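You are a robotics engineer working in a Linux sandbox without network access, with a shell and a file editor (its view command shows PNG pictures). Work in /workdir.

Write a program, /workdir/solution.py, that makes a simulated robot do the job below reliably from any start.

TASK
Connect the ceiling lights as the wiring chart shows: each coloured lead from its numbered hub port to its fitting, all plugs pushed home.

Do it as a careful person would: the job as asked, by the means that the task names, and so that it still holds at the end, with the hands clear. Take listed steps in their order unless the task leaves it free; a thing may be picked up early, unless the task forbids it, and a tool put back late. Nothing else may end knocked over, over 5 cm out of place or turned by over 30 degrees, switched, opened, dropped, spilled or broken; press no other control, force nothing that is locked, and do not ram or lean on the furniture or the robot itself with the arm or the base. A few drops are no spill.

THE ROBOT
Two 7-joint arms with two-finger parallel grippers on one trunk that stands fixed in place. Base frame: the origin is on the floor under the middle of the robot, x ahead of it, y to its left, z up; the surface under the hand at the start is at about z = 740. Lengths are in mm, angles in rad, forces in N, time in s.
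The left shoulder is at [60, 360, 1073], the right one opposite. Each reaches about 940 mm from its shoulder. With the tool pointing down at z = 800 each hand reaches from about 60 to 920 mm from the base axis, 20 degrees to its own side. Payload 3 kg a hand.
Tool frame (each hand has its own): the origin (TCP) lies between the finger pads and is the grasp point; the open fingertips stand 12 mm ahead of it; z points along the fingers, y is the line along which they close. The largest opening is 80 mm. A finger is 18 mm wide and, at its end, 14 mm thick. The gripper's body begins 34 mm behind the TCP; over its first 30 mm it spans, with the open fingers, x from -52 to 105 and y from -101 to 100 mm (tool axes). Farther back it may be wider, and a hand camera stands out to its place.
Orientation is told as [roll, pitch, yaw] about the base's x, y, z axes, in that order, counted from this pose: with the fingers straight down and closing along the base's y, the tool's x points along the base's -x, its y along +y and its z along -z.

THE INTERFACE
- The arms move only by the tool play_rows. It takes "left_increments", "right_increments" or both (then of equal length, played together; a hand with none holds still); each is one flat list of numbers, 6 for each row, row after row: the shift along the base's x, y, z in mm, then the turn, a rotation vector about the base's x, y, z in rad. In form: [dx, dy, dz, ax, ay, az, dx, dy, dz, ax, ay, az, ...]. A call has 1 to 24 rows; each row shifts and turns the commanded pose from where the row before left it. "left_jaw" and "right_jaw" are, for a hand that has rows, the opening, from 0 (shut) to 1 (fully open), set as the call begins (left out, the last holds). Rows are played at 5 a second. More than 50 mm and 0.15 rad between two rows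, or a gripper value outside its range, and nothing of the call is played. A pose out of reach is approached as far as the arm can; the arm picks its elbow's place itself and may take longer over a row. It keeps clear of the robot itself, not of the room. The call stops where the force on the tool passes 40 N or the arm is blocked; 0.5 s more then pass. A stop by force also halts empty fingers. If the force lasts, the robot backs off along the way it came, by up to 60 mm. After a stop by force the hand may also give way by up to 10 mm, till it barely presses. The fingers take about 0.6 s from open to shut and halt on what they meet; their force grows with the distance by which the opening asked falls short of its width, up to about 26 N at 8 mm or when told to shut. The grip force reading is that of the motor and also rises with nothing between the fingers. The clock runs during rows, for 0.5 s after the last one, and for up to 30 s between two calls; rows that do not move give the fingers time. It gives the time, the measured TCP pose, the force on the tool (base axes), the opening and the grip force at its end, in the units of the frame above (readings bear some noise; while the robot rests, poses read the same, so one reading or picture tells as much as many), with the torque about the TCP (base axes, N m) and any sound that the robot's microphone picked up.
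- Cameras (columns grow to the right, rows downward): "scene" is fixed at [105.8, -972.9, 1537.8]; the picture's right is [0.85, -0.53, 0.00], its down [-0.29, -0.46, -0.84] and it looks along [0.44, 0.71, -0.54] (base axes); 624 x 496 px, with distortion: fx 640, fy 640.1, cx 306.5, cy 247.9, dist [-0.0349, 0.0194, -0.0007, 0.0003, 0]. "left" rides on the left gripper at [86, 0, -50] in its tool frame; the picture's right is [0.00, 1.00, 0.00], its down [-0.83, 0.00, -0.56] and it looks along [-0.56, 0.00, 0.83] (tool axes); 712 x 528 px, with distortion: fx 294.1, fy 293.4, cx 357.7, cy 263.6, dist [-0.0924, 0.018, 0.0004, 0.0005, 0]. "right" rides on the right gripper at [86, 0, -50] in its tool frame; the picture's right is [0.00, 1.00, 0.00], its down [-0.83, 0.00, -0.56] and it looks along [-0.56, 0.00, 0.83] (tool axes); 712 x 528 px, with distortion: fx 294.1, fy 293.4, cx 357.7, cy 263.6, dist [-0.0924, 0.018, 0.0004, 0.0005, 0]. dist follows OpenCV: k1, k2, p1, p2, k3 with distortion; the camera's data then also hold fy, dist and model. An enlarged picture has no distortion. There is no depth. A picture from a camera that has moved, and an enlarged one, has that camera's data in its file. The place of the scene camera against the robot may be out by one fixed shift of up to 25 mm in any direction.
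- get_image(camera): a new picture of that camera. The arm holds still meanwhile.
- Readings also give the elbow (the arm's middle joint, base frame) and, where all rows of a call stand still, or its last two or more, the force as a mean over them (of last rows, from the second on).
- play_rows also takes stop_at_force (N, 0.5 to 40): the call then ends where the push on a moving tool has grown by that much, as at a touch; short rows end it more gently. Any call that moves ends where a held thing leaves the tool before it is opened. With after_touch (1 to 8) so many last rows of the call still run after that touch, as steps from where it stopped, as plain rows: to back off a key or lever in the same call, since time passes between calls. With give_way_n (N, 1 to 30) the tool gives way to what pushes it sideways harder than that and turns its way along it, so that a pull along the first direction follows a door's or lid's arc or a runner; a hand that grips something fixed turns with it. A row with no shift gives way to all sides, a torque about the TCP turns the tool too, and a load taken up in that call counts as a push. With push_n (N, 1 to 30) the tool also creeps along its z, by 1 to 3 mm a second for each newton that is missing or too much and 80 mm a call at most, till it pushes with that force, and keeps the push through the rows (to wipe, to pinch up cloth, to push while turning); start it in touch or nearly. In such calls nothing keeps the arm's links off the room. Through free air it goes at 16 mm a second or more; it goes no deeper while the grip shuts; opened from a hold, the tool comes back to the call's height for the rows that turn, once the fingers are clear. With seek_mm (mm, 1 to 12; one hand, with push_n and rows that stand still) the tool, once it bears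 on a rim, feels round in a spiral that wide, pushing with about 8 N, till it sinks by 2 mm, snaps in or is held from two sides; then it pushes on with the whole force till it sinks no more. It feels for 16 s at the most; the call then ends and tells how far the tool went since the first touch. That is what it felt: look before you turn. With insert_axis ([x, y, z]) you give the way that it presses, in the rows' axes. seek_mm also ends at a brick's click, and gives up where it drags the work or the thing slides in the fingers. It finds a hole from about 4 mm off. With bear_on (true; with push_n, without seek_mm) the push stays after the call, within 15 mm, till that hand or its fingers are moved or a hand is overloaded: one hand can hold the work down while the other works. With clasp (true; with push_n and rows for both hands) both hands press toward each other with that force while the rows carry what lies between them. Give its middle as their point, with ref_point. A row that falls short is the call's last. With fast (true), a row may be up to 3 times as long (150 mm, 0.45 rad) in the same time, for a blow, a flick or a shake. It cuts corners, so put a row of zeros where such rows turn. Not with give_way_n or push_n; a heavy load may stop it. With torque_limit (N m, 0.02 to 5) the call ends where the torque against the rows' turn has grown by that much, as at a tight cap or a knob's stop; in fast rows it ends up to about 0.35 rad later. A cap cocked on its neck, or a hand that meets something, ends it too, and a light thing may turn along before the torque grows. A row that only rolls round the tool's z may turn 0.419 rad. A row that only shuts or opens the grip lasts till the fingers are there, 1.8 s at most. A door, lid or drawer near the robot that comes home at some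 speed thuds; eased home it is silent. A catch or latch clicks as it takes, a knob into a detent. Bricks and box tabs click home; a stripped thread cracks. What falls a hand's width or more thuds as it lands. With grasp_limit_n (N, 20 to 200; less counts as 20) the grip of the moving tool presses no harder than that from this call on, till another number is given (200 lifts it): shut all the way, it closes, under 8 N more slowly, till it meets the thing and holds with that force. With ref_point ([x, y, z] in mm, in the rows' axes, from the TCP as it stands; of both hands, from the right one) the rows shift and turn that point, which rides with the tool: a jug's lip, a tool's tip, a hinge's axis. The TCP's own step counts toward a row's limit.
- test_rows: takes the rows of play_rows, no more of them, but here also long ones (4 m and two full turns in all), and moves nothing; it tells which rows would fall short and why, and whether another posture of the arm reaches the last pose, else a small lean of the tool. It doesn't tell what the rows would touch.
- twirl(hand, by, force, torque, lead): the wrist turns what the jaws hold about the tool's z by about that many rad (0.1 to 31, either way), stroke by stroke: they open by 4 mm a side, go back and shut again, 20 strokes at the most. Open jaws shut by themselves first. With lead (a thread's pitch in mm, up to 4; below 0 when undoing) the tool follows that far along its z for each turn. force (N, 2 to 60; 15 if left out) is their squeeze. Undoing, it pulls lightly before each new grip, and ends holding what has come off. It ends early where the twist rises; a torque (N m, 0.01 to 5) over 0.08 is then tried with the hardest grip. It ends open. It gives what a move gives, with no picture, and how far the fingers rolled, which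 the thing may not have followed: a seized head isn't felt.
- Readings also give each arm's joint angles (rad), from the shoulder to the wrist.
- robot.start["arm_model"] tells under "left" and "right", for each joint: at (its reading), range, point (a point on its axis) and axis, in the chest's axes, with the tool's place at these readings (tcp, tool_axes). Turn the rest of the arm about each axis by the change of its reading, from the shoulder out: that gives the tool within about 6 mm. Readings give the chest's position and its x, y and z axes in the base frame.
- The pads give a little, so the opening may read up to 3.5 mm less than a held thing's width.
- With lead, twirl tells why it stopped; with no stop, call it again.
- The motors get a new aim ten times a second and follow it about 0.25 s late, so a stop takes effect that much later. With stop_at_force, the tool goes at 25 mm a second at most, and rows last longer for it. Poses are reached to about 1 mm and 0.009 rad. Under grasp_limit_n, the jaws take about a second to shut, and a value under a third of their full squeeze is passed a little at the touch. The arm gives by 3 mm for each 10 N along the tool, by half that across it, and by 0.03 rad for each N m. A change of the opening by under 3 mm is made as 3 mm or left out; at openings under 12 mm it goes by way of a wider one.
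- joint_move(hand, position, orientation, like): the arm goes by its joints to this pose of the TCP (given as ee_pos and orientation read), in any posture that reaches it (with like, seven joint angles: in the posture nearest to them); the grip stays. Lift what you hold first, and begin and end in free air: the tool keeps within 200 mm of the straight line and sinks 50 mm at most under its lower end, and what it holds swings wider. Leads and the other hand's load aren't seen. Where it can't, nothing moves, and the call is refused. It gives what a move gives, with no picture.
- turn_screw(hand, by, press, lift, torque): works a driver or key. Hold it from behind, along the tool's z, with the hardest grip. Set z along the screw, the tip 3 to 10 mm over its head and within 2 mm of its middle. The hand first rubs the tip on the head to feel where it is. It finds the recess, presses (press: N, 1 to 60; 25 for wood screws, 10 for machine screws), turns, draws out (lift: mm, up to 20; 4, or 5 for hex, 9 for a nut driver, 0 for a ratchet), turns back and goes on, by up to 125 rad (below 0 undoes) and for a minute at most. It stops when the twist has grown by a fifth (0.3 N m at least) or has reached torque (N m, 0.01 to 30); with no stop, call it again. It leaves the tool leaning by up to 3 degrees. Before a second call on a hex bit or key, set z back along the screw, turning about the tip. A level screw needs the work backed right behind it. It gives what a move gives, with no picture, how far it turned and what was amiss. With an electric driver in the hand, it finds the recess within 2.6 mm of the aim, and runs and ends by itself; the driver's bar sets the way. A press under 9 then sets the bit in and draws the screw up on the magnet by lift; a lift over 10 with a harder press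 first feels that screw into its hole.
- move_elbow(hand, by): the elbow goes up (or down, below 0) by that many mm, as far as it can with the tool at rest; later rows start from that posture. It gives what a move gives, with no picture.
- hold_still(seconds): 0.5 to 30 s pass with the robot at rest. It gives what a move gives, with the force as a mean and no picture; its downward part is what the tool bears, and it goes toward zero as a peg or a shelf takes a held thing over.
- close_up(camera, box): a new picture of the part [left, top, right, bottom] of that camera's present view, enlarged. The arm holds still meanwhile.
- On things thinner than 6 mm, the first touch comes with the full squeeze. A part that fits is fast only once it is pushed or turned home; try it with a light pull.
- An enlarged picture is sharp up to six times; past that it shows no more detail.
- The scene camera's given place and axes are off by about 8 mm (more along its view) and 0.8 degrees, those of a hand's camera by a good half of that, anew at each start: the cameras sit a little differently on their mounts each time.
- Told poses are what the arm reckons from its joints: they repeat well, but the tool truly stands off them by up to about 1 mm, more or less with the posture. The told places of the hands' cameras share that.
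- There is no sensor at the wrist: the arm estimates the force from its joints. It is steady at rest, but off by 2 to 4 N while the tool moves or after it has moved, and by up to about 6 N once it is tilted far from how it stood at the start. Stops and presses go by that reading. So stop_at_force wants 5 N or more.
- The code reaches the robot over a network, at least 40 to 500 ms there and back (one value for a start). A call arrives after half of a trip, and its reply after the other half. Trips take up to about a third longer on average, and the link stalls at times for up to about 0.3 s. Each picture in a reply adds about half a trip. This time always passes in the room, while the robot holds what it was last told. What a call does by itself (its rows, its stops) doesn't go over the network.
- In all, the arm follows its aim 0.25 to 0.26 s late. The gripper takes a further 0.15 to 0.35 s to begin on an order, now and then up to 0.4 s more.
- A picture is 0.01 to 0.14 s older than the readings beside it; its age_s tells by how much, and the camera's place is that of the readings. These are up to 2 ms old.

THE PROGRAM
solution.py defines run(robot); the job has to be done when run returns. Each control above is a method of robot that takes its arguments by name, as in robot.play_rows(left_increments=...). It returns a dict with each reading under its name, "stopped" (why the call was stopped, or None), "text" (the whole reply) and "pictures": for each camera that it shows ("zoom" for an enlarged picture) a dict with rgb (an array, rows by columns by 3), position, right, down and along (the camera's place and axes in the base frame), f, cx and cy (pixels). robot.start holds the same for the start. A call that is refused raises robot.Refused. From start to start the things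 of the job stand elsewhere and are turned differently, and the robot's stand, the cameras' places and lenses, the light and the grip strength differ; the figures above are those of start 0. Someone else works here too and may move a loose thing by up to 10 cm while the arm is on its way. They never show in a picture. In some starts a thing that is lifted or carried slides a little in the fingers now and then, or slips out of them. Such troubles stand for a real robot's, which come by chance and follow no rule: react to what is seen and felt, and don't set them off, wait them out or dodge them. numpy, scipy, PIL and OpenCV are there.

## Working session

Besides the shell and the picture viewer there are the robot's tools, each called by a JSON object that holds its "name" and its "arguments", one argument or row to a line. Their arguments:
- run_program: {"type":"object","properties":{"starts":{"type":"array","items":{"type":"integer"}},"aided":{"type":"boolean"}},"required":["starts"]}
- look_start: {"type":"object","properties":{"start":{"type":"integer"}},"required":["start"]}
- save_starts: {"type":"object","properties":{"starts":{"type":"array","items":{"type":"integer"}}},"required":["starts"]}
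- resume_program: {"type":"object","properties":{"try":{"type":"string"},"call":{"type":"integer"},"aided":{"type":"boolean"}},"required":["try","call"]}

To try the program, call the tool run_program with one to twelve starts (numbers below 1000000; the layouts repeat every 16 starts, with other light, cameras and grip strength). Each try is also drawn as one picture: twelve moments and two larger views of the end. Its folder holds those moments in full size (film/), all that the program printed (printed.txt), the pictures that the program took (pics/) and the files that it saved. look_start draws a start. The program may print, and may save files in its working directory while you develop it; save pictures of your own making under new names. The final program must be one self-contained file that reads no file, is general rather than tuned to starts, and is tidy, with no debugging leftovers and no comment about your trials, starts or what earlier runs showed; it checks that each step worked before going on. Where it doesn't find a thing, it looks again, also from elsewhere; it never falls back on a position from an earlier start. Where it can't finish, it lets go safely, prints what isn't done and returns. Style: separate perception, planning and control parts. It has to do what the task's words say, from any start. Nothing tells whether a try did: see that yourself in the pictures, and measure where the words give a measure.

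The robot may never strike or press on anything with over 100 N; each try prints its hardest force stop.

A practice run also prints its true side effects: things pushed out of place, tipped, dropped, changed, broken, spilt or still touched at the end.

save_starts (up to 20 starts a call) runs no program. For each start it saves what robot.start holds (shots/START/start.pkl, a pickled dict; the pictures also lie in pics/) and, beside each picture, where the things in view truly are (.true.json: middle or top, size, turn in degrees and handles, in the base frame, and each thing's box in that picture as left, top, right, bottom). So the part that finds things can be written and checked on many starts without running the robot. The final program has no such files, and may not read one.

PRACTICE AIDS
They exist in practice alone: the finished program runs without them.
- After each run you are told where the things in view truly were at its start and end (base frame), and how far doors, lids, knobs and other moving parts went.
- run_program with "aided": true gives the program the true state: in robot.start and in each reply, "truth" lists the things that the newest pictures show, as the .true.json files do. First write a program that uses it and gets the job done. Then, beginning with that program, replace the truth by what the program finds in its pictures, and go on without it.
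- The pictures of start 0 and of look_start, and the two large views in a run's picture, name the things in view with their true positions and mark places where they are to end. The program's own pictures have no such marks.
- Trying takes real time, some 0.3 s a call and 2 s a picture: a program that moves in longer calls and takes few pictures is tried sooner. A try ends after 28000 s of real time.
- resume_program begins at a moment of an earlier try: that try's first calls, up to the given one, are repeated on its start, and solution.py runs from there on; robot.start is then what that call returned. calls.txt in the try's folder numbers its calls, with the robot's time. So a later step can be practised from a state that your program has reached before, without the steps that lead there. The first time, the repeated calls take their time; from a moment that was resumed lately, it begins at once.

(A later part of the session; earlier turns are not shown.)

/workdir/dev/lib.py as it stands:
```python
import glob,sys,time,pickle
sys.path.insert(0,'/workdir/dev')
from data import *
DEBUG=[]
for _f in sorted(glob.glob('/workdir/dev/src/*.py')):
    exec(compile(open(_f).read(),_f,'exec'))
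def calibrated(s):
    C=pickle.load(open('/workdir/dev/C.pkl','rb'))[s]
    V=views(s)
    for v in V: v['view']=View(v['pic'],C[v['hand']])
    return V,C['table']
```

```bash
cd /workdir; cat dev/src/50_plan.py
```

```text
# ======================================================================
# Planning
# ======================================================================
# A spot is a pose of the tool, given as x, y, z, yaw and tilt (see tool_pose); its yaw is not wrapped.

SHOULDER, REACH, WRIST_RANGE = np.array([60.0, 360.0]), 790.0, (-3.95, 2.2)
CABLE_LENGTH = 420.0
CORD = np.array([(BOOT[0, 0] - 25, -4.0, -9.0), (BOOT[0, 0], 4.0, 3.0)])  # the stiff start of a cable
LANE_DEPTH, LANE_STEP = 122.0, 55.0  # from the sockets to the plugs laid out, and from one lane to the next
OWN_LANES = (-3.5, -1.5, 1.5, 3.5)  # in steps from the middle of the hub


@dataclass(eq=False)
class Lead:
    colour: str
    sockets: dict  # name -> pose, the hub's port first
    loose: list = field(default_factory=list)  # poses of the plugs that lie on the table, as last seen
    seated: set = field(default_factory=set)  # names of the sockets that hold a plug of it

    @property
    def span(self):
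        port, fitting = self.sockets.values()
        return np.linalg.norm(port.origin - fitting.origin)

    def ends(self):
        return self.loose + [home_pose(self.sockets[name]) for name in self.seated]

    def next_socket(self):
        """The farther socket comes first: that spreads the springy cable, so the other plug is not dragged along."""
        return max((name for name in self.sockets if name not in self.seated),
                   key=lambda name: np.linalg.norm(self.sockets[name].origin - middle(self.loose).origin))

    def plug_for(self, name):
        """The loose plug that gets to that socket without crossing the other."""
        side = self.sockets[name].origin[1] - middle(self.sockets.values()).origin[1]
        return max(self.loose, key=lambda plug: side * plug.origin @ middle(self.loose).axes[:, 1])


@dataclass(eq=False)
class Move:
    """What one hand is to do: come down at start with that opening, and go to the end at that height."""
    hand: str
    start: np.ndarray
    end: np.ndarray
    opening: float = 0.0
    lift: float = 0.0


def best_first(options):
    return [option for cost, option in sorted(options, key=lambda item: item[0]) if cost < np.inf]


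def home_pose(socket, gap=0.0):
    """The pose of a plug whose shoulder is that far from the socket."""
    return socket @ level_pose((-PLUG_SHOULDER - gap, 0, 0), 0)


def spot_pose(spot):
    return tool_pose(spot[:3], *spot[3:])


def spot_of(pose, yaw):
    """The tool's pose as the spot whose yaw is nearest to that one."""
    yaw = yaw + wrapped(np.arctan2(-pose.axes[0, 1], pose.axes[1, 1]) - yaw)
    return np.array([*pose.origin, yaw, np.arctan2(pose.axes[:, 2] @ along(yaw), -pose.axes[2, 2])])


def raised(spot, by):
    return spot + (0, 0, by, 0, 0)


def astride(plug, back, lean, half_turns, skew=0.0):
    """The spot for taking a level plug so far behind its middle, the fingers leaning toward its nose.

    With an odd number of half turns the camera is on the side of the nose.
    """
    rise = 4 - PLUG_HEIGHT / 2 + 12 * np.cos(lean) + 9 * abs(np.sin(lean))
    return np.array([*plug.place((-back, 0, rise)), plug.heading + half_turns * np.pi + skew, lean * (-1) ** half_turns])


def opening_for(count, skew=0.0):
    return 80.0 if count == 2 else PLUG_WIDTH / np.cos(skew) + 24 * abs(np.tan(skew)) + 11


def middle(plugs):
    """One level pose for plugs that lie side by side."""
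    nose = sum(plug.axes[:, 0] for plug in plugs)
    return level_pose(np.mean([plug.origin for plug in plugs], axis=0), np.arctan2(nose[1], nose[0]))


def side_by_side(lane, apart):
    return [lane @ level_pose((0, side * apart / 2, 0), 0) for side in (-1, 1)]


def block(x, y, z, step=10):
    return grid(*(np.linspace(a, b, 1 + int(np.ceil(abs(b - a) / step))) for a, b in (x, y, z))).reshape(-1, 3)


def are_gathered(plugs):
    """Whether the open fingers fit round both plugs."""
    first, second = (middle(plugs).inverse() @ plug for plug in plugs)
    corners = np.vstack([plug.place(block(*BODY.T, step=50)) for plug in (first, second)])
    return (np.ptp(corners[:, 1]) < 71 and abs(first.origin[0] - second.origin[0]) < 14
            and abs(first.heading - second.heading) < 0.45)


def outline(plugs):
    """Points, seen from above, on two plugs and along the likely course of their cable."""
    share = np.linspace(0, 1, 40)[:, None]
    weights = np.hstack([(1 - share) ** 3, 3 * share * (1 - share) ** 2, 3 * share ** 2 * (1 - share), share ** 3])
    for reach in range(40, 400, 10):
        first, second = (plug.place([(PLUG_REAR, 0, 0), (PLUG_REAR - reach, 0, 0)]) for plug in plugs)
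        cable = weights @ np.vstack([first, second[::-1]])
        if np.linalg.norm(np.diff(cable, axis=0), axis=1).sum() > CABLE_LENGTH:
            break
    bodies = [plug.place(grid((-20, -7, 7, 22), (-11, 11), (0,)).reshape(-1, 3)) for plug in plugs]
    return np.vstack(bodies + [cable])[:, :2]


GRIPPER_BODY = np.vstack([
    block((-22, 22), (-101, 101), (-34, -34), 15), block((-30, 30), (-101, 101), (-46, -46), 15),
    block((-30, 30), (-101, 101), (-70, -100), 30), block((-52, -28), (-21, 21), (-46, -86), 14),
    block((30, 77), (-15, 15), (-55, -55), 15), block((77, 111), (-14, 14), (-48, -82), 17)])
FINGER = np.vstack([block((-9, 9), (0, 14), (-6, 12)), block((-10, 10), (6, 20), (-16, -16)),
                    block((-10, 10), (12, 26), (-28, -28))])
PLUG_POINTS = np.vstack([block(*box.T, step=14) for box in (BODY, NOSE, BOOT)])


def gripper_points(spot, opening):
    finger = FINGER + (0, opening / 2, 0)
    return spot_pose(spot).place(np.vstack([GRIPPER_BODY, finger, finger * (1, -1, 1)]))


def plug_boxes(plugs):
    return [(plug, box) for plug in plugs for box in (BODY, NOSE, BOOT, CORD)]


def distances(points, boxes):
    """From each point to the nearest of the (pose, corners) boxes; negative inside."""
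    nearest = np.full(len(points), 100.0)
    for pose, (low, high) in boxes:
        local = (points - pose.origin) @ pose.axes
        out = np.maximum(low - local, local - high)
        nearest = np.minimum(nearest, np.linalg.norm(np.maximum(out, 0), axis=1) + np.minimum(out.max(1), 0))
    return nearest


def clearance(points, boxes):
    centre = points.mean(0)
    reach = np.linalg.norm(points - centre, axis=1).max() + 30
    near = [(pose, box) for pose, box in boxes
            if np.linalg.norm(pose.place(box.mean(0)) - centre) < reach + np.linalg.norm(box[1] - box[0]) / 2]
    return distances(points, near).min()


def strain(hand, spot):
    """0 for an easy spot, more toward the end of the arm's reach or its wrist's range, infinite beyond."""
    out = spot[:2] - SHOULDER * (1, SIDE[hand])
    twist = spot[3] - np.arctan2(out[1], out[0])
    outward = spot[4] * np.cos(twist)
    spare_reach = REACH + 150 * min(outward, 0) + 30 * np.clip(outward, 0, 0.3) - np.linalg.norm(out)
    spare_twist = min(SIDE[hand] * twist - WRIST_RANGE[0], WRIST_RANGE[1] - SIDE[hand] * twist)
    if spare_reach < 0 or spare_twist < 0:
        return np.inf
    return max(0, 1 - spare_reach / 60) + max(0, 1 - spare_twist / 0.5)


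def by_either_hand(cost, start, end, *details):
    """The (cost, move) pairs of the hands that can go from start to end."""
    costs = {hand: cost + strain(hand, start) + strain(hand, end) for hand in HANDS}
    return [(costs[hand], Move(hand, start, end, *details)) for hand in HANDS if costs[hand] < np.inf]


class Bench:
    """What is known of the work, and the choices that follow from it."""

    def __init__(self, table, sockets, board, wiring):
        self.table = table
        self.leads = [Lead(colour, {f"port {port}": sockets[port], f"the {fitting}": sockets[fitting]})
                      for colour, (port, fitting) in wiring.items()]
        self.row = middle([sockets[port] for port in PORTS]).shifted(-SOCKET_LEVEL * UP)
        self.fixtures = [(board, np.array([(-12, -240, -150), (150, 240, 200)]))]
        for name, socket in sockets.items():
            shapes = [(0, 28, 64)] if name in PORTS else [(-2, 44, 90), (40, 54, 105)]
            self.fixtures += [(socket, np.array([(front, -wide, -SOCKET_LEVEL), (90, wide, high - SOCKET_LEVEL)]))
                              for front, wide, high in shapes]

    # ---- Room

    def seated(self):
        return [home_pose(lead.sockets[name]) for lead in self.leads for name in lead.seated]

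    def loose(self, but=()):
        return [plug for lead in self.leads for plug in lead.loose if plug not in but]

    def obstacles(self, but=()):
        return self.fixtures + plug_boxes(self.seated() + self.loose(but))

    def may_lie(self, points):
        """Where a loose plug may be looked for."""
        return distances(points, self.fixtures + [(plug, BODY) for plug in self.seated()]) > 6

    def has_room(self, plug, but, margin):
        return plug.origin[0] > self.table.front + 60 and clearance(plug.place(PLUG_POINTS), self.obstacles(but)) >= margin

    def gripper_fits(self, spot, opening, obstacles, margin):
        return (spot_pose(spot).place(GRIPPER_BODY)[:, 2].min() > self.table.level + 14
                and clearance(gripper_points(spot, opening), obstacles) >= margin)

    # ---- Lanes: each lead is laid out, noses toward the sockets, near its port

    def lane(self, offset):
        return self.row @ level_pose((-LANE_DEPTH, offset, PLUG_HEIGHT / 2), 0)

    def own_offset(self, lead):
        ports = sorted(self.leads, key=lambda other: next(iter(other.sockets.values())).origin[1])
        return OWN_LANES[ports.index(lead)] * LANE_STEP

    def is_laid_out(self, lead):
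        lane = self.lane(self.own_offset(lead)).inverse()
        return all((abs((lane @ plug).origin[:2]) < 50).all() and abs((lane @ plug).heading) < 0.6
                   for plug in lead.loose)

    def next_carry(self, leads):
        """The first (lead, lane) of the shortest series of carries that lays these leads out, or None."""
        offsets = np.arange(-8.5, 9) * LANE_STEP
        lanes = [self.lane(offset) for offset in offsets]
        rooms = [outline(side_by_side(lane, 70)) for lane in lanes]
        goals = [int(abs(offsets - self.own_offset(lead)).argmin()) for lead in leads]
        done = [self.is_laid_out(lead) for lead in leads]
        blocked = [{k for k, room in enumerate(rooms) if cdist(room, outline(lead.loose)).min() < 12} for lead in leads]

        def place(index, lane):
            """Where that lead is when in that lane, and the hands that reach it there."""
            origin = middle(leads[index].loose).origin if lane is None else lanes[lane].origin
            spot = np.array([min(origin[0], lanes[0].origin[0]) - 7, origin[1], 0, 0, 0])
            return origin, {hand for hand in HANDS if strain(hand, spot) < np.inf}

        def left_to_do(state):
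            return sum(lane != goal and not (lane is None and ready) for lane, goal, ready in zip(state, goals, done))

        places = {key: place(*key) for key in itertools.product(range(len(leads)), [None, *range(len(lanes))])}
        ticket = itertools.count()
        queue, visited = [(0, 0, 0, (None,) * len(leads), None)], set()
        while queue:
            _, _, cost, state, first = heapq.heappop(queue)
            if not left_to_do(state):
                return first
            if state in visited:
                continue
            visited.add(state)
            for index, lane in itertools.product(range(len(state)), range(len(lanes))):
                (here, near), (there, far) = places[index, state[index]], places[index, lane]
                taken = any(lane in blocked[other] if at is None else abs(at - lane) < 2
                            for other, at in enumerate(state) if other != index)
                if near & far and not taken and lane != state[index]:
                    after = state[:index] + (lane,) + state[index + 1:]
                    spent = cost + 1 + np.linalg.norm(there - here) / 2000
                    heapq.heappush(queue, (spent + 1.2 * left_to_do(after), next(ticket), spent, after,
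                                           first or (leads[index], lanes[lane])))
        raise Trouble("there is no room to lay the leads out")

    # ---- Ways to move plugs, best first

    def carries(self, plugs, pose, goal, margin):
        """Ways to take the plugs, whose middle is at that pose, and set them down at the goal."""
        obstacles, opening, options = self.obstacles(plugs), opening_for(len(plugs)), []
        for lean, half_turns in itertools.product((0, 0.25, -0.25, 0.5, -0.5), range(-2, 3)):
            start = astride(pose, 7 + 8 * lean, lean, half_turns)
            if not by_either_hand(0, start, start) or not self.gripper_fits(start, opening, obstacles, margin):
                continue
            for turn in wrapped(goal.heading - pose.heading) + 2 * np.pi * np.arange(-1, 2):
                end = np.array([*goal.place((-7 - 8 * lean, 0, 0))[:2], start[2], start[3] + turn, start[4]])
                if abs(turn) < 4.3 and self.gripper_fits(end, opening, self.fixtures, margin):
                    loop_inward = max(0, -np.cos(pose.heading + np.linspace(0, turn, 20)).min()) ** 2
                    options += by_either_hand(abs(turn) / 4 + 2 * abs(lean) + 2 * loop_inward, start, end, opening,
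                                              135 + 65 * (loop_inward > 0.2))
        return best_first(options)

    def carries_toward(self, plug, socket):
        """Ways to take one plug to the free place that is nearest to the socket."""
        places = [self.row @ level_pose((-depth, offset, PLUG_HEIGHT / 2), 0)
                  for depth in (LANE_DEPTH, LANE_DEPTH + 40) for offset in np.arange(-400, 401, 25)]
        for place in sorted(places, key=lambda place: np.linalg.norm(place.origin - socket.origin)):
            moves = self.has_room(place, [plug], 25) and self.carries([plug], plug, place, 3)
            if moves:
                return moves
        return []

    def insertions(self, plug, socket, obstacles, margin):
        """Ways to take the plug and push it into the socket.  Closing fingers turn a skew plug straight."""
        options = []
        for half_turns, whole_turns in itertools.product((-1, 1), (-1, 0, 1)):
            for skew, lean, back in itertools.product((0, 0.25, -0.25, 0.5, -0.5), (0.45, 0.65), (15, 22)):
                start = astride(plug, back, lean, half_turns + 2 * whole_turns, skew)
                end = astride(home_pose(socket), back, lean, half_turns)
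                opening, lift = opening_for(1, skew), min(100, 30 + 0.3 * abs(end[1] - start[1]))
                ways = by_either_hand(6 * abs(skew) + 3 * lean + back / 20, start, end, opening, lift)
                if ways and abs(end[3] - start[3]) < 1.9 and self.gripper_fits(start, opening, obstacles, margin):
                    options += ways
        return best_first(options)

    def slides(self, plug, shift):
        """Ways to press the shut fingertips on the plug and slide it by that much, if its path is free."""
        touching = min(clearance(plug.place(PLUG_POINTS), self.obstacles([plug])), 1) - 1.5
        if not all(self.has_room(plug.shifted(share * shift), [plug], touching) for share in np.linspace(0.2, 1, 5)):
            return []
        fixed, loose, options = self.fixtures + plug_boxes(self.seated()), plug_boxes(self.loose([plug])), []
        touch = plug.place((BODY[:, 0].mean(), 0, PLUG_HEIGHT / 2))
        for yaw, tilt, aside in itertools.product(np.pi / 6 * np.arange(-7, 8), (0, 0.3, -0.3, -0.6), (0, -6, 6)):
            tip = tool_pose((0, 0, 0), yaw, tilt).place((9 * np.sign(tilt), 0, 12))
            start = np.array([*(touch + aside * plug.axes[:, 1] - tip), yaw, tilt])
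            end = start + (*shift[:2], 0, 0, 0)
            points = np.vstack([gripper_points(spot, 0) for spot in (start, (start + end) / 2, end)])
            if by_either_hand(0, start, end) and clearance(points, fixed) >= 5:
                crowding = max(0, 7 - clearance(points, loose))
                options += by_either_hand(crowding + 4 * abs(tilt) + abs(yaw) / 4 + abs(aside) / 20, start, end)
        return best_first(options)

    def freeing_slides(self, plug, socket, movable, tried):
        """The shortest slide of a movable plug, to a place not yet tried, after which the plug can be taken.

        A slide along the cable tends to spring back, so it counts as longer.
        """
        ways = itertools.product(movable, range(14, 160, 12), np.pi / 8 * np.arange(16))
        for moved, shift in best_first((length * (1 + 1.5 * abs(np.cos(direction))) + 5 * (moved is not plug),
                                        (moved, length * along(moved.heading + direction)))
                                       for moved, length, direction in ways):
            there = moved.shifted(shift)
            if any(np.linalg.norm(there.origin - place) < 22 for place in tried) or not self.has_room(there, [moved], 5):
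                continue
            taken, others = (there, []) if moved is plug else (plug, [there])
            if self.insertions(taken, socket, self.obstacles([plug, moved]) + plug_boxes(others), 6):
                moves = self.slides(moved, shift)
                if moves:
                    tried.append(there.origin)
                    return moves
        return []

    def gathering_slides(self, lead, goal):
        """The next slide toward having both plugs side by side where the fingers can take them together."""
        pair = middle(lead.loose)
        plugs = sorted(lead.loose, key=lambda plug: (pair.inverse() @ plug).origin[1])
        apart = PLUG_WIDTH + 3
        centres = [plug.origin + side * apart / 2 * pair.axes[:, 1] for plug, side in zip(plugs, (1, -1))]
        centres += list(pair.origin + grid(np.arange(-140, 81, 10), np.arange(-100, 101, 20), [0]).reshape(-1, 3))
        options = []
        for centre in centres:
            pose = Pose(centre, pair.axes)
            shifts = [place.origin - plug.origin for place, plug in zip(side_by_side(pose, apart), plugs)]
            needed = [(plug, shift) for plug, shift in zip(plugs, shifts) if np.linalg.norm(shift) > 3]
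            options.append((sum(40 + np.linalg.norm(shift) for _, shift in needed), (pose, needed)))
        for pose, needed in best_first(options):
            if (all(self.has_room(place, plugs, 4) for place in side_by_side(pose, apart))
                    and self.carries(plugs, pose, goal, 9)):
                for plug, shift in sorted(needed, key=lambda item: np.linalg.norm(item[1])):
                    moves = self.slides(plug, shift)
                    if moves:
                        return moves
        return []
```

```bash
cd /workdir; cat dev/src/60_control.py dev/src/70_job.py
```

```text
# ======================================================================
# Control: one arm
# ======================================================================

class Arm:
    def __init__(self, robot, hand):
        self.robot, self.hand = robot, hand
        self.mount = np.zeros(6)
        self.spot = np.zeros(5)
        self.heard = ""
        self.note(robot.start)

    def note(self, reply):
        self.reply = reply
        self.pose = Pose(np.array(reply[f"{self.hand}_ee_pos"], float),
                         turned("xyz", reply[f"{self.hand}_orientation"]) @ TOOL_DOWN)
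        self.spot = spot_of(self.pose, self.spot[3])
        self.opening = reply[f"{self.hand}_opening"]
        self.heard += str(reply.get("heard") or "")

    def rows_through(self, spots, step, turn):
        """Rows, of that length and turn at most, from where the tool is through the spots."""
        path = [self.spot]
        for spot in spots:
            change = spot - path[-1]
            count = max(1, int(np.ceil(max(np.linalg.norm(change[:3]) / step, np.linalg.norm(change[3:]) / turn))))
            path += list(np.linspace(path[-1], spot, count + 1)[1:])
        poses = [self.pose] + [spot_pose(spot) for spot in path[1:]]
        return [np.r_[b.origin - a.origin, Rotation.from_matrix(b.axes @ a.axes.T).as_rotvec()]
                for a, b in zip(poses, poses[1:])]

    def play(self, rows, opening=None, **options):
        """Play the rows; returns why they were stopped, or None."""
        if opening is not None:
            options[f"{self.hand}_jaw"] = opening / 80
        for first in range(0, len(rows), 20):
            options[f"{self.hand}_increments"] = [float(value) for value in np.ravel(rows[first:first + 20])]
            self.note(self.robot.play_rows(**options))
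            if self.reply["stopped"]:
                return self.reply["stopped"]
        return None

    def go(self, *spots, step=45.0, turn=0.13, opening=None, within=3.0):
        """Move through free air, and make sure of having arrived."""
        for _ in range(3):
            stopped = self.play(self.rows_through(spots, step, turn), opening)
            if stopped:
                raise Trouble(f"the {self.hand} arm was {stopped}")
            miss = abs(self.spot - spots[-1])
            if miss[:3].max() < within and miss[3:].max() < 0.02:
                return
            spots, opening = spots[-1:], None
        if miss[:3].max() > 3 or miss[3:].max() > 0.04:
            raise Trouble(f"the {self.hand} arm cannot get there")

    def feel(self, spot, force, step=4.0):
        """Move slowly toward the spot; returns whether something was touched on the way."""
        return bool(self.play(self.rows_through([spot], step, 0.05), stop_at_force=force))

    def set_jaws(self, opening):
        self.play(np.zeros((1 if opening == 0 else 4, 6)), opening)

    def is_holding(self):
        return self.opening > 10 and self.reply[f"{self.hand}_gripper_force"] > 8

    def holds(self, count):
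        """Whether the fingers are shut on so many plugs, across their width."""
        return abs(self.opening - count * (PLUG_WIDTH - 0.5)) < 1 + count

    def push_in(self, home, way):
        """Push the held plug that way, toward the spot at which it is home; returns whether it snapped in."""
        self.heard = ""
        self.feel(home + (*(2 * way), 0, 0), force=6, step=2.0)
        seeking, straight = {"push_n": 20, "seek_mm": 5}, {"push_n": 25}
        on_the_rim = (home - self.spot)[:3] @ way > 9
        notes = [round((home - self.spot)[:3] @ way, 1)]
        for push in (seeking, straight) if on_the_rim else (straight, seeking):
            self.play(np.zeros((10, 6)), insert_axis=[float(value) for value in way], **push)
            notes += [len(push), round((home - self.spot)[:3] @ way, 1), self.heard]
            if "snap" in self.heard:
                break
        print("   gap", *notes)
        return "snap" in self.heard

    def route(self, spot, height):
        """Spots that lead to this one over everything lower than that height."""
        here, there = (raised(end, max(0, height - end[2])) for end in (self.spot, spot))
        return [here, there, spot]

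    def can_pass(self, spots):
        rows = self.rows_through(spots, 400.0, 1.0)
        reply = self.robot.test_rows(**{f"{self.hand}_increments": [float(value) for value in np.ravel(rows)]})
        return not reply.get(f"{self.hand} hand would fall short")

    def picture(self):
        return self.robot.get_image(camera=self.hand)["pictures"][self.hand]

    def view(self):
        return View(self.picture(), self.mount)

    def close_view(self, points):
        """An enlarged view of the points."""
        view = self.view()
        pixels, size = view.project(points), np.array(view.rgb.shape[1::-1])
        box = np.clip([pixels.min(0), pixels.max(0)], 0, size - 1).round().ravel()
        reply = self.robot.close_up(camera=self.hand, box=[int(value) for value in box])
        return View(reply["pictures"]["zoom"], self.mount)


# ======================================================================
# Control: the job
# ======================================================================

# Spots of the left hand, z over the table; the right hand's are their mirror images.
PARKED = np.array([450, 520, 310, 0, 0])
SURVEY = np.array([(660, 440, 260, 0, -0.15), (660, 120, 260, 0, -0.15), (680, -20, 180, 0.7, 0.3),
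                   (680, 30, 170, 0, 0.3), (680, 260, 170, 0, 0.3), (690, 330, 180, -0.7, 0.3),
                   (740, 40, 320, 0, 0.55)])
SURVEY_SHIFTS = np.array([(0, 0, 0, 0, 0), (-25, 30, 15, 0.15, 0), (-10, -30, 30, -0.15, 0)])
TRAVEL_HEIGHT, HOVER_HEIGHT = 140.0, 75.0


class Hindered(Trouble):
    """Something beside a plug keeps the fingers from taking it."""


def mirrored(spot, hand, level):
    return raised(spot * (1, SIDE[hand], 1, SIDE[hand], 1), level)


class Job:
    def __init__(self, robot):
        self.robot = robot
        self.arms = {hand: Arm(robot, hand) for hand in HANDS}
        self.active = None
        self.level = NOMINAL_TABLE
        self.bench = None

    # ---- Getting about

    def travel(self, arm, spot, opening=80.0):
        up, *rest = arm.route(spot, self.level + TRAVEL_HEIGHT)
        if up[2] > arm.spot[2] + 5:
            arm.go(up)
        arm.go(*rest, opening=opening)

    def use(self, hand):
        """That arm, once the other is out of its way."""
        if hand != self.active:
            for other in set(HANDS) - {hand}:
                self.travel(self.arms[other], mirrored(PARKED, other, self.level))
            self.active = hand
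        return self.arms[hand]

    def feasible(self, moves):
        """The first of the moves that its arm can make, and that arm."""
        for move in moves[:12]:
            arm = self.use(move.hand)
            way = [move.start, raised(move.start, move.lift), raised(move.end, move.lift), move.end]
            if arm.can_pass(arm.route(move.start, self.level + TRAVEL_HEIGHT)[:2] + way):
                return move, arm
        raise Trouble("neither arm can make the move")

    def let_go(self):
        """After a mishap: set down whatever is held, clear of the boxes, and rise."""
        arm = self.arms[self.active]
        if arm.is_holding():
            clear = np.r_[min(arm.spot[0], self.bench.row.origin[0] - 95), arm.spot[1:]]
            arm.play(arm.rows_through([clear], 8.0, 0.1))
            self.set_down(arm, arm.spot)
        arm.play(arm.rows_through([raised(arm.spot, max(0, self.level + TRAVEL_HEIGHT - arm.spot[2]))], 20.0, 0.1))

    @contextmanager
    def attempt(self, what):
        try:
            yield
        except (Trouble, self.robot.Refused) as trouble:
            print(f"{what}: {trouble}")
            self.let_go()

    # ---- Looking

    def survey(self, shift):
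        """Calibrate the cameras, and find the table, the sockets and what the chart asks for."""
        views, points = {}, []
        for hand in HANDS:
            arm, pictures = self.use(hand), []
            for spot in SURVEY:
                self.travel(arm, mirrored(spot + shift, hand, NOMINAL_TABLE))
                pictures.append(arm.picture())
            arm.mount, features = calibrate(pictures)
            views[hand] = [View(picture, arm.mount) for picture in pictures]
            points.append(features)
        points = np.vstack(points)
        self.level = table_level(points)
        of_table = [view for hand in HANDS for view in views[hand][:2]]
        of_boxes = [view for hand in HANDS for view in views[hand][:-1]]
        sockets = name_sockets(of_boxes, find_sockets(of_boxes, self.level))
        face = middle(sockets.values()).origin[0]
        board = find_chart(points, face, self.level)
        arm = self.use("left" if board.origin[1] > 40 else "right")
        self.travel(arm, np.array([face - 40, board.origin[1], self.level + 320, 0, 0.55]) + shift)
        wiring = read_chart(arm.close_view(face_sheet(board, 240, -150, 170, 40).reshape(-1, 3)), board)
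        self.bench = Bench(find_table(of_table, self.level, face), sockets, board, wiring)
        for view in of_table:
            self.take_in(Look(view, self.bench.table, np.array([face - 100, view.origin[1], self.level])), 260)

    def take_in(self, look, radius):
        """Note the leads whose loose plugs can all be seen near the look's aim; returns the plugs seen of each."""
        seen = {}
        for lead in self.bench.leads:
            wanted = 2 - len(lead.seated)
            seen[lead] = look.plugs(lead.colour, radius, self.bench.may_lie)[:wanted] if wanted else []
            if len(seen[lead]) == wanted:
                lead.loose = [pose for pose, _ in seen[lead]]
        return seen

    def look_at(self, aim, yaw=0.0):
        """A look down on that place, with the arm in use if that reaches."""
        aim = np.array([*aim[:2], self.level])
        spot = np.array([*(aim - 20 * along(yaw) + 155 * UP), yaw, -0.1])
        hand = min(HANDS, key=lambda hand: (strain(hand, spot) + 2 * (hand != self.active), -SIDE[hand] * aim[1]))
        while strain(hand, spot) == np.inf:
            spot[:2] += 0.03 * (SHOULDER * (1, SIDE[hand]) - spot[:2])
        arm = self.use(hand)
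        self.travel(arm, spot)
        return Look(arm.view(), self.bench.table, aim)

    def find(self, lead):
        """Look where the lead was last seen, then all along the table, from several sides."""
        aims = [(self.bench.row.origin[0] - 110, y, yaw) for yaw in (0, 0.5) for y in (0, 220, 440, -220, -440)]
        if lead.ends():
            x, y, _ = middle(lead.loose or lead.ends()).origin
            aims = [(x, y, yaw) for yaw in (0, 0.7, -0.7)] + sorted(aims, key=lambda aim: (aim[2], abs(aim[1] - y)))
        found, wanted = [], 2 - len(lead.seated)
        for x, y, yaw in aims:
            found = distinct(found + self.take_in(self.look_at((x, y), yaw), 190)[lead])
            if len(found) >= wanted:
                lead.loose = [pose for pose, _ in found[:wanted]]
                return
        raise Trouble(f"the {lead.colour} lead cannot be found")

    def grip_of(self, arm, lead, grip):
        """The pose of the held plug in the tool's frame: that one, unless the camera sees it otherwise."""
        look = Look(arm.view(), self.bench.table, arm.pose.origin)
        return arm.pose.inverse() @ look.held(lead.colour, arm.pose @ grip)

    # ---- Handling plugs

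    def slide(self, moves):
        """Press the shut fingertips on a plug and slide it over the table."""
        move, arm = self.feasible(moves)
        self.travel(arm, raised(move.start, HOVER_HEIGHT), opening=0.0)
        arm.go(raised(move.start, 30), step=20.0, within=1.5)
        if not arm.feel(raised(move.start, -5), force=6, step=2.0):
            raise Trouble("the plug was not under the fingertips")
        rows = arm.rows_through([arm.spot + move.end - move.start], 7.0, 0.1)
        arm.play([np.zeros(6)] * 2 + rows, push_n=6)
        arm.play(arm.rows_through([raised(arm.spot, 20)], 5.0, 0.1))

    def pick(self, arm, lead, plugs, move):
        """Take hold of one plug or two, after a last look from just above."""
        self.travel(arm, raised(move.start, HOVER_HEIGHT))
        look = Look(arm.view(), self.bench.table, middle(plugs).origin)
        fits = [look.refit(lead.colour, plug) for plug in plugs]
        pose = middle([plug for plug, _ in fits])
        if min(score for _, score in fits) < SURE - 0.08 or np.linalg.norm(pose.origin - middle(plugs).origin) > 7:
            raise Trouble("the plug is no longer where it was")
        start = spot_of(pose @ middle(plugs).inverse() @ spot_pose(move.start), move.start[3])
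        arm.go(raised(start, 38), step=15.0, opening=move.opening, within=1.2)
        if arm.feel(start, force=9) and arm.spot[2] > start[2] + 4:
            raise Hindered("the fingers met something on the way down")
        arm.set_jaws(0)
        if not arm.holds(len(plugs)):
            held = arm.opening
            arm.set_jaws(move.opening)
            raise Hindered(f"the fingers closed to {held:.0f} mm")

    def set_down(self, arm, spot):
        floor = np.array([*spot[:2], self.level + 14, *spot[3:]])
        arm.play(arm.rows_through([raised(floor, min(35, arm.spot[2] - floor[2]))], 20.0, 0.1))
        arm.feel(floor, force=6, step=3.0)
        arm.set_jaws(min(80, arm.opening + 12))

    def carry(self, lead, plugs, moves):
        """Lift the plugs, with their cable, over everything else and set them down."""
        move, arm = self.feasible(moves)
        self.pick(arm, lead, plugs, move)
        with self.following(arm, lead, plugs):
            arm.go(raised(arm.spot, move.lift), step=25.0)
            arm.go(raised(move.end, move.lift), step=25.0, turn=0.1)
            self.set_down(arm, move.end)

    @contextmanager
    def following(self, arm, lead, plugs):
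        """Keep track of held plugs, so that they are looked for where the hand ends."""
        start = arm.pose
        try:
            yield
        finally:
            shift = arm.pose @ start.inverse()
            lead.loose = [level_pose((*(shift @ plug).origin[:2], plug.origin[2]), (shift @ plug).heading)
                          if plug in plugs else plug for plug in lead.loose]

    def insert(self, lead, plug, name, moves):
        """Take the plug to the socket of that name and push it home."""
        move, arm = self.feasible(moves)
        socket = lead.sockets[name]
        self.pick(arm, lead, [plug], move)
        grip = spot_pose(raised(move.end, arm.spot[2] - move.start[2])).inverse() @ home_pose(socket)

        def spot_for(gap):
            return spot_of(home_pose(socket, gap) @ grip.inverse(), move.end[3])

        with self.following(arm, lead, [plug]):
            arm.go(raised(arm.spot, move.lift), step=15.0)
            arm.go(np.r_[spot_for(45)[:2], arm.spot[2], spot_for(45)[3:]], spot_for(45), step=20.0, turn=0.08)
            for _ in range(3):
                grip = self.grip_of(arm, lead, grip)
                if not arm.holds(1) or not self.bench.gripper_fits(spot_for(0), PLUG_WIDTH, self.bench.fixtures, 1):
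                    raise Trouble("the plug has shifted in the fingers")
                arm.go(spot_for(30), spot_for(19), step=10.0, turn=0.05, within=1.2)
                if arm.push_in(spot_for(0), socket.axes[:, 0]):
                    break
                print("   no snap")
                arm.go(spot_for(45), step=6.0)
            else:
                raise Trouble("the plug did not go home")
            lead.loose.remove(plug)
            lead.seated.add(name)
        arm.set_jaws(PLUG_WIDTH + 8)
        arm.go(arm.spot + (-5, 0, 45, 0, 0), step=12.0)

    # ---- The steps of the job

    def lay_out(self):
        """Bring each lead, both plugs at once, to its lane."""
        bench = self.bench
        for lead in bench.leads:
            with self.attempt("Looking for the leads"):
                if not lead.loose:
                    self.find(lead)
        tries = Counter()
        for _ in range(60):
            with self.attempt("Laying the leads out"):
                leads = [lead for lead in bench.leads if lead.loose and tries[lead] < 14]
                lead, _ = bench.next_carry(leads) or (None, None)
                if lead is None:
                    return
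                tries[lead] += 1
                self.find(lead)
                chosen, lane = bench.next_carry(leads) or (None, None)
                if chosen is lead:
                    self.move_toward(lead, lane, alone=tries[lead] % 7 == 0)

    def move_toward(self, lead, lane, alone):
        """Carry both plugs to the lane, or slide them together for that, or else carry the farther one alone."""
        bench = self.bench
        pair = middle(lead.loose)
        moves = are_gathered(lead.loose) and bench.carries(lead.loose, pair, lane, 5)
        if moves and not alone:
            print(f"carry {lead.colour} to {lane.origin.round()}")
            return self.carry(lead, lead.loose, moves)
        parallel = all(abs(wrapped(plug.heading - pair.heading)) < 0.5 for plug in lead.loose)
        moves = parallel and not alone and bench.gathering_slides(lead, lane)
        if moves:
            print(f"gather {lead.colour}")
            return self.slide(moves)
        for plug in sorted(lead.loose, key=lambda plug: -np.linalg.norm(plug.origin - lane.origin)):
            moves = bench.carries_toward(plug, lane)
            if moves:
                print(f"carry one {lead.colour}")
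                return self.carry(lead, [plug], moves)
        raise Trouble(f"the {lead.colour} lead cannot be taken")

    def connect(self, lead):
        """Plug in the next end of the lead."""
        bench, tried, hindered = self.bench, [], False
        for _ in range(14):
            with self.attempt(f"Plugging in the {lead.colour} lead"):
                self.find(lead)
                name = lead.next_socket()
                plug, socket = lead.plug_for(name), lead.sockets[name]
                moves = not hindered and bench.insertions(plug, socket, bench.obstacles([plug]), 3)
                if moves:
                    print(f"insert {lead.colour} {name} {moves[0].start.round(2).tolist()}")
                    try:
                        return self.insert(lead, plug, name, moves)
                    except Hindered:
                        hindered = True
                        raise
                movable = [plug] if hindered else [other for other in bench.loose()
                                                   if np.linalg.norm(other.origin - plug.origin) < 70]
                hindered = False
                moves = bench.insertions(plug, socket, [], 0) and bench.freeing_slides(plug, socket, movable, tried)
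                if moves:
                    print(f"free {lead.colour} {moves[0].start.round(2).tolist()} {(moves[0].end - moves[0].start)[:2].round()}")
                    self.slide(moves)
                else:
                    print(f"bring {lead.colour}")
                    self.carry(lead, [plug], bench.carries_toward(plug, socket))

    def work(self):
        for shift in SURVEY_SHIFTS:
            with self.attempt("Survey"):
                self.survey(shift)
                break
        else:
            return
        self.lay_out()
        for lead in sorted(self.bench.leads, key=lambda lead: -lead.span):
            for _ in lead.sockets:
                self.connect(lead)


def run(robot):
    job = Job(robot)
    job.work()
    for hand in HANDS:
        job.use(hand)
```

```bash
cd /workdir; cat dev/harness.py; cat dev/sl.sh; dev/sl.sh 018_start26 | head -80; cat dev/shots.py dev/data.py
```

```text
# ---------------- development harness ----------------
import pickle, time, traceback
LOG=[]
class Spy:
    def __init__(s,r): s.r=r; s.start=r.start; s.Refused=r.Refused; s.n=0; s.truth=None; s.t=0; s.job=None
    def __getattr__(s,k):
        f=getattr(s.r,k)
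        def g(**a):
            s.n+=1; out=f(**a); s.t=out.get('time',s.t)
            if out.get('truth') is not None and k in('get_image',): s.truth=out['truth']
            rec=dict(n=s.n,call=k,t=s.t,stopped=out.get('stopped'),heard=out.get('heard'),args={q:v for q,v in a.items() if 'increments' not in q})
            h=s.job.active
            if h and h+'_ee_pos' in out: rec.update({q:out[h+'_'+q] for q in('ee_pos','orientation','force','opening','gripper_force')})
            if k=='get_image':
                A=s.job.arms[a['camera']]; rec.update(truth=out.get('truth'),mount=A.mount,pose=(A.pose.origin,A.pose.axes),hand=a['camera'])
            if k=='test_rows': rec['short']=[v for q,v in out.items() if 'fall short' in q]
            LOG.append(rec); return out
        return g
def true_plugs(colour):
    return [(np.array(t['centre']),np.radians(t['yaw']+90),t['tilt']) for t in (SPY.truth or []) if t['name']==colour+' plug']
def perr(colour,p):
    T=true_plugs(colour)
    if not T: return None
    c,h,tilt=min(T,key=lambda t:np.linalg.norm(t[0]-p.origin))
    return (p.origin-c).round(1).tolist(),round(np.degrees(wrapped(p.heading-h))),tilt
_print=print; LINES=[]
def print(*a):
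    LINES.append(f'[{SPY.n} {SPY.t:.0f}s] '+' '.join(str(x) for x in a))
_take=Job.take_in
def take_in(self,look,radius):
    seen=_take(self,look,radius)
    LOG.append(dict(n=SPY.n,call='take_in',aim=look.aim,seen={l.colour:[(p.origin,p.heading,sc) for p,sc in F] for l,F in seen.items()},seated={l.colour:set(l.seated) for l in seen}))
    for l,F in seen.items():
        for p,sc in F:
            e=perr(l.colour,p)
            if e and SPY.n>36 and (np.abs(e[0]).max()>4 or abs(e[1])>6 or abs(e[2]-90)>6): print('   !!',l.colour,p.origin.round(),round(float(sc),2),e)
    return seen
Job.take_in=take_in
def true_held(colour,pose):
    T=true_plugs(colour)
    if not T: return None
    c,h,t=min(T,key=lambda t:np.linalg.norm(t[0]-pose.origin))
    return Pose(c.astype(float),turned('yz',[-np.radians(t-90),h]))
def delta(a,b):
    d=a.inverse()@b; return d.origin.round(1).tolist(),round(np.degrees(Rotation.from_matrix(d.axes).as_rotvec()[1]))
_held=Look.held
def held(self,colour,pose):
    p=_held(self,colour,pose); t=true_held(colour,pose)
    LOG.append(dict(n=SPY.n,call='inhand',colour=colour,prior=(pose.origin,pose.axes),fit=(p.origin,p.axes)))
    print('   inhand fit',delta(pose,p),'true',t and delta(pose,t))
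    if CHEAT and t:
        d=delta(pose,t)
        return pose@Pose(np.array([d[0][0],0,d[0][2]]),turned('y',np.radians(d[1]))) if max(abs(d[0][0]),abs(d[0][2]),abs(d[1]))>3 else pose
    return p
Look.held=held
CHEAT=True
_plugs,_refit=Look.plugs,Look.refit
RNG=np.random.default_rng(1)
def _noisy(L,c,h): return level_pose((c[0]+RNG.normal()*.7,c[1]+RNG.normal()*.7,L.table.level+9),h+RNG.normal()*.012)
def _loose(colour): return [(c,h) for c,h,t in true_plugs(colour) if not(abs(c[2]-770.5)<3 and c[0]>750)]
def plugs(self,colour,radius,allowed):
    if not(CHEAT and SPY.truth): return _plugs(self,colour,radius,allowed)
    return [(_noisy(self,c,h),1.0) for c,h in _loose(colour) if np.abs(c-self.aim)[:2].max()<radius]
def refit(self,colour,pose):
    if not(CHEAT and SPY.truth): return _refit(self,colour,pose)
    T=[(c,h) for c,h in _loose(colour) if np.linalg.norm((c-pose.origin)[:2])<8]
    return (_noisy(self,*T[0]),1.0) if T else (pose,0.0)
Look.plugs,Look.refit=plugs,refit
def verdict(job):
    if not SPY.start.get('truth'): return ''
    T={}
    for y in (150,-150):
        job.look_at(np.array([690,job.bench.row.origin[1]+y,0]))
        for t in SPY.truth:
            if t['name'].endswith('plug'): T[t['name'],tuple(np.round(np.array(t['centre'])/10))]=t
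    bad=[]
    for l in job.bench.leads:
        for k,s in l.sockets.items():
            h=home_pose(s).origin
            if not any(t['name']==l.colour+' plug' and t['centre'][0]>=760 and np.abs(t['centre']-h).max()<3.5 and abs(t['yaw']+90)<4 for t in T.values()): bad.append(l.colour+' '+k)
    return 'BAD '+str(bad) if bad else 'ALL HOME'
_run=run; _init=Job.__init__
def init(self,robot):
    robot.job=self; _init(self,robot)
Job.__init__=init
def run(robot):
    global SPY
    SPY=Spy(robot); t=time.process_time()
    v='?'
    try: _run(SPY); v=verdict(SPY.job)
    except Exception: print(traceback.format_exc()); v='CRASH'
    print(v)
    b=SPY.job.bench
    info=b and dict(table=vars(b.table),sockets={k:(p.origin,p.heading) for l in b.leads for k,p in l.sockets.items()},board=(b.fixtures[0][0].origin,b.fixtures[0][0].axes))
    pickle.dump(dict(log=LOG,info=info),open('log.pkl','wb')); open('lines.txt','w').write('\n'.join(LINES)+'\n')
    _print('cpu',round(time.process_time()-t),'seated',b and sum(len(l.seated) for l in b.leads),'troubles',sum(': ' in l for l in LINES),v)
#!/bin/bash
# short log
for d in "$@"; do echo "== $d"; grep -v 'inhand' /workdir/runs/$d/lines.txt | sed 's/ [0-9]*s\]/]/; s/Plugging in the//; s/Laying the leads out//; s/the commanded pose.*//; s/  */ /g' | cut -c1-150 | tr '\n' ' '; echo; done
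== 018_start26
[35] gather black [45] carry black to [652. 83. 750.] [61] gather white [70] gather white [79] carry white to [652. 193. 750.] [95] carry black to [ 651. -192. 750.] [111] gather blue [120] gather blue [129] gather blue [138] gather blue [147] gather blue [156] gather blue [165] : the blue lead cannot be taken [168] gather blue [177] gather blue [186] gather blue [195] gather blue [204] gather blue [213] gather blue [222] : the blue lead cannot be taken [226] gather red [235] carry red to [652. 83. 750.] [251] free red [646.52, 61.91, 770.62, 0.0, 0.0] [ 0. -26.] [261] insert red the exit sign [636.07, 97.98, 759.34, -3.18, -0.45] [274] gap 7.8 1 -0.7 snap [281] insert red port 2 [654.77, 56.94, 759.34, -4.0, -0.45] [294] gap 7.4 1 -0.1 snap [301] bring blue [301] blue lead: neither arm can make the move [304] bring blue [304] blue lead: neither arm can make the move [307] bring blue [307] blue lead: neither arm can make the move [310] bring blue [310] blue lead: neither arm can make the move [313] bring blue [313] blue lead: neither arm can make the move [316] bring blue [316] blue lead: neither arm can make the move [319] bring blue [319] blue lead: neither arm can make the move [322] bring blue [322] blue lead: neither arm can make the move [325] bring blue [325] blue lead: neither arm can make the move [328] bring blue [328] blue lead: neither arm can make the move [331] bring blue [331] blue lead: neither arm can make the move [334] bring blue [334] blue lead: neither arm can make the move [337] bring blue [337] blue lead: neither arm can make the move [340] bring blue [340] blue lead: neither arm can make the move [343] bring blue [343] blue lead: neither arm can make the move [346] bring blue [346] blue lead: neither arm can make the move [349] bring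 blue [349] blue lead: neither arm can make the move [352] bring blue [352] blue lead: neither arm can make the move [355] bring blue [355] blue lead: neither arm can make the move [358] bring blue [358] blue lead: neither arm can make the move [361] bring blue [361] blue lead: neither arm can make the move [364] bring blue [364] blue lead: neither arm can make the move [367] bring blue [367] blue lead: neither arm can make the move [370] bring blue [370] blue lead: neither arm can make the move [373] bring blue [373] blue lead: neither arm can make the move [376] bring blue [376] blue lead: neither arm can make the move [379] bring blue [379] blue lead: neither arm can make the move [382] bring blue [382] blue lead: neither arm can make the move [385] free white [644.89, 172.58, 770.62, -1.57, 0.0] [ 1. -26.] [394] insert white port 1 [636.54, 152.48, 759.34, -3.2, -0.45] [407] gap 9.2 2 0.2 snap [413] insert white the white downlight [666.59, 226.53, 759.34, -2.91, -0.45] [426] gap 7.8 1 -0.9 snap [434] free black [646.22, -170.88, 770.62, 0.0, 0.0] [ 2. 26.] [443] insert black port 4 [640.41, -153.19, 759.34, 3.14, -0.45] [456] gap 10.5 2 -1.5 snap [462] insert black the black downlight [691.89, -197.27, 759.34, 2.37, -0.45] [475] gap 10.5 2 -0.6 snap [487] BAD ['blue port 3', 'blue the presence sensor'] 
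from lib import *
import json,os
np.set_printoptions(precision=2,suppress=True,linewidth=200)
def shots(run):
    d=pickle.load(open(run+'/log.pkl','rb'))
    fs=sorted([f for f in glob.glob(run+'/pics/*.png') if not os.path.basename(f).startswith('000') and f[-9:] in('_left.png','right.png')],key=lambda f:int(os.path.basename(f).split('_')[0]))
    recs=[r for r in d['log'] if r['call']=='get_image']
    assert len(fs)==len(recs),(len(fs),len(recs))
    for r,f in zip(recs,fs): r['file']=f
    T=d['info'] and Table(**d['info']['table'])
    return {r['n']:r for r in recs},T,d
def view_of(r):
    p=json.load(open(r['file'][:-3]+'json')); p['rgb']=np.array(Image.open(r['file']).convert('RGB'))
    return View(p,r['mount'])
def draw(im,v,p,c,k=1):
    for box in (BODY,NOSE):
        P=(v.project(p.place(grid(*box.T).reshape(-1,3)))+0.5)*k-0.5
        for i in range(8):
            for b in (1,2,4):
                if i<i^b and (i&1 or b==1): cv2.line(im,tuple((P[i]*16).astype(int)),tuple((P[i^b]*16).astype(int)),c,1,cv2.LINE_AA,4)
if __name__=='__main__':
    S,T,d=shots(sys.argv[1]); ns=[]
    for a in sys.argv[2:]:
        lo,hi=(a.split('-')*2)[:2]; ns+=[n for n in S if int(lo)<=n<=int(hi)]
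    ims=[]
    for n in ns:
        im=np.ascontiguousarray(view_of(S[n]).rgb[::-1,::-1]); cv2.putText(im,str(n),(8,40),0,1.3,(0,255,255),3); ims.append(im)
    c=2 if len(ims)<=4 else 3 if len(ims)<=9 else 4 if len(ims)<=20 else 5
    sheet(ims,c,sc={2:1,3:.75,4:.58,5:.47}[c])
import pickle,glob,numpy as np
from PIL import Image
def views(s): return pickle.load(open(glob.glob(f'/workdir/runs/00[89]_start{s}/views.pkl')[0],'rb'))
def sheet(ims,cols,out='/workdir/v/m.png',sc=1.0,rot=False):
    ims=[Image.fromarray(np.ascontiguousarray(np.clip(i,0,255).astype(np.uint8))).convert('RGB') for i in ims]
    if rot: ims=[i.rotate(180) for i in ims]
    if sc!=1: ims=[i.resize((int(i.size[0]*sc),int(i.size[1]*sc)),Image.LANCZOS) for i in ims]
    w=max(i.size[0] for i in ims);h=max(i.size[1] for i in ims)
    o=Image.new('RGB',(cols*w,((len(ims)+cols-1)//cols)*h))
    for k,i in enumerate(ims): o.paste(i,((k%cols)*w,(k//cols)*h))
    o.save(out)
def plugs(truth):
    T=truth['things'] if isinstance(truth,dict) else truth
    return [(t['name'].split()[0],np.array(t['centre']),np.radians(t['yaw']+90),t) for t in T if t['name'].endswith('plug')]
```

```bash
cd /workdir; ls runs/018_start26 runs/018_start26/film; grep -h "inhand" runs/018_start*/lines.txt | head -50
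```

```text
runs/018_start26:
calls.txt
film
film.png
lines.txt
log.pkl
pics
printed.txt
solution.py

runs/018_start26/film:
00_0s.png
01_38s.png
02_67s.png
03_109s.png
04_155s.png
05_200s.png
06_284s.png
07_353s.png
08_493s.png
09_677s.png
10_755s.png
11_864s.png
[203 430s]    inhand fit ([-0.2, 0.4, -0.6], 2) true ([0.2, -1.8, -0.4], 0)
[223 470s]    inhand fit ([-7.9, 1.1, 9.2], -22) true ([-6.1, -0.5, 13.6], -26)
[253 532s]    inhand fit ([1.1, 0.0, -0.1], 3) true ([0.8, -0.7, -0.7], 1)
[273 572s]    inhand fit ([-0.6, 0.1, 0.7], 1) true ([-0.1, 0.1, 0.7], 0)
[302 632s]    inhand fit ([1.5, 0.4, -1.2], 4) true ([1.4, -1.3, -0.1], 0)
[321 669s]    inhand fit ([4.0, 0.8, -0.8], 1) true ([3.6, -0.7, -0.9], 0)
[351 730s]    inhand fit ([-0.6, 0.1, 0.2], -2) true ([0.3, -0.4, 0.9], -5)
[370 767s]    inhand fit ([-0.6, -0.3, -1.5], 23) true ([-0.1, -0.5, -0.6], 0)
[189 352s]    inhand fit ([-0.8, -0.3, 0.1], 2) true ([-0.4, 0.6, -0.7], 1)
[217 405s]    inhand fit ([-0.4, 0.2, 1.2], 5) true ([-0.1, 1.3, 0.4], 5)
[247 462s]    inhand fit ([0.1, 1.7, -0.5], 2) true ([-0.0, 0.3, 0.2], 0)
[267 500s]    inhand fit ([0.6, 1.3, -1.3], 1) true ([-0.3, 0.5, -0.5], 0)
[296 554s]    inhand fit ([3.6, 0.3, 0.6], 34) true ([0.6, -0.5, -0.1], 0)
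[316 588s]    inhand fit ([-4.8, 1.9, 6.3], -23) true ([1.6, 0.2, -0.0], 0)
[354 656s]    inhand fit ([0.1, -0.1, 1.1], -1) true ([0.6, 0.8, 1.2], -4)
[375 694s]    inhand fit ([-0.6, -0.4, -0.3], 2) true ([0.0, -0.0, -0.6], 0)
[205 394s]    inhand fit ([-1.3, 0.7, -0.7], 3) true ([-1.1, 0.7, -1.1], 0)
[225 431s]    inhand fit ([-0.2, 0.6, -0.4], 2) true ([-0.3, 0.4, -1.4], 0)
[255 487s]    inhand fit ([-0.2, 1.0, 0.0], 0) true ([-0.2, 0.2, -0.6], -1)
[274 522s]    inhand fit ([1.2, 0.8, 0.1], 1) true ([1.1, 0.2, -0.9], 0)
[304 575s]    inhand fit ([0.7, -0.3, -0.7], 4) true ([1.0, -0.5, -1.0], 1)
[323 608s]    inhand fit ([0.3, -0.1, -1.2], 3) true ([1.4, -0.8, -1.3], 0)
[352 663s]    inhand fit ([-0.0, 1.1, -0.7], 2) true ([0.5, -0.1, -0.3], 0)
[371 696s]    inhand fit ([-1.0, -0.1, 0.2], -2) true ([-0.8, -0.4, -0.6], -3)
[378 716s]    inhand fit ([-1.5, 0.7, -0.8], 3) true ([-2.5, -0.0, -3.5], 6)
[271 515s]    inhand fit ([0.3, -0.9, -0.9], 2) true ([0.2, 0.1, -1.2], -1)
[291 555s]    inhand fit ([1.1, -0.7, -0.8], 2) true ([0.3, -0.1, -0.7], 0)
[404 700s]    inhand fit ([1.4, -0.3, -0.1], 3) true ([0.7, 0.3, -0.4], 1)
[423 736s]    inhand fit ([0.7, -0.8, -0.6], 2) true ([0.3, -0.4, -0.3], 0)
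[453 793s]    inhand fit ([-8.3, -0.2, 4.4], -24) true ([0.2, -0.7, -0.1], -2)
[472 831s]    inhand fit ([-7.0, -0.0, 4.9], -22) true ([0.6, 0.4, -0.9], 0)
```

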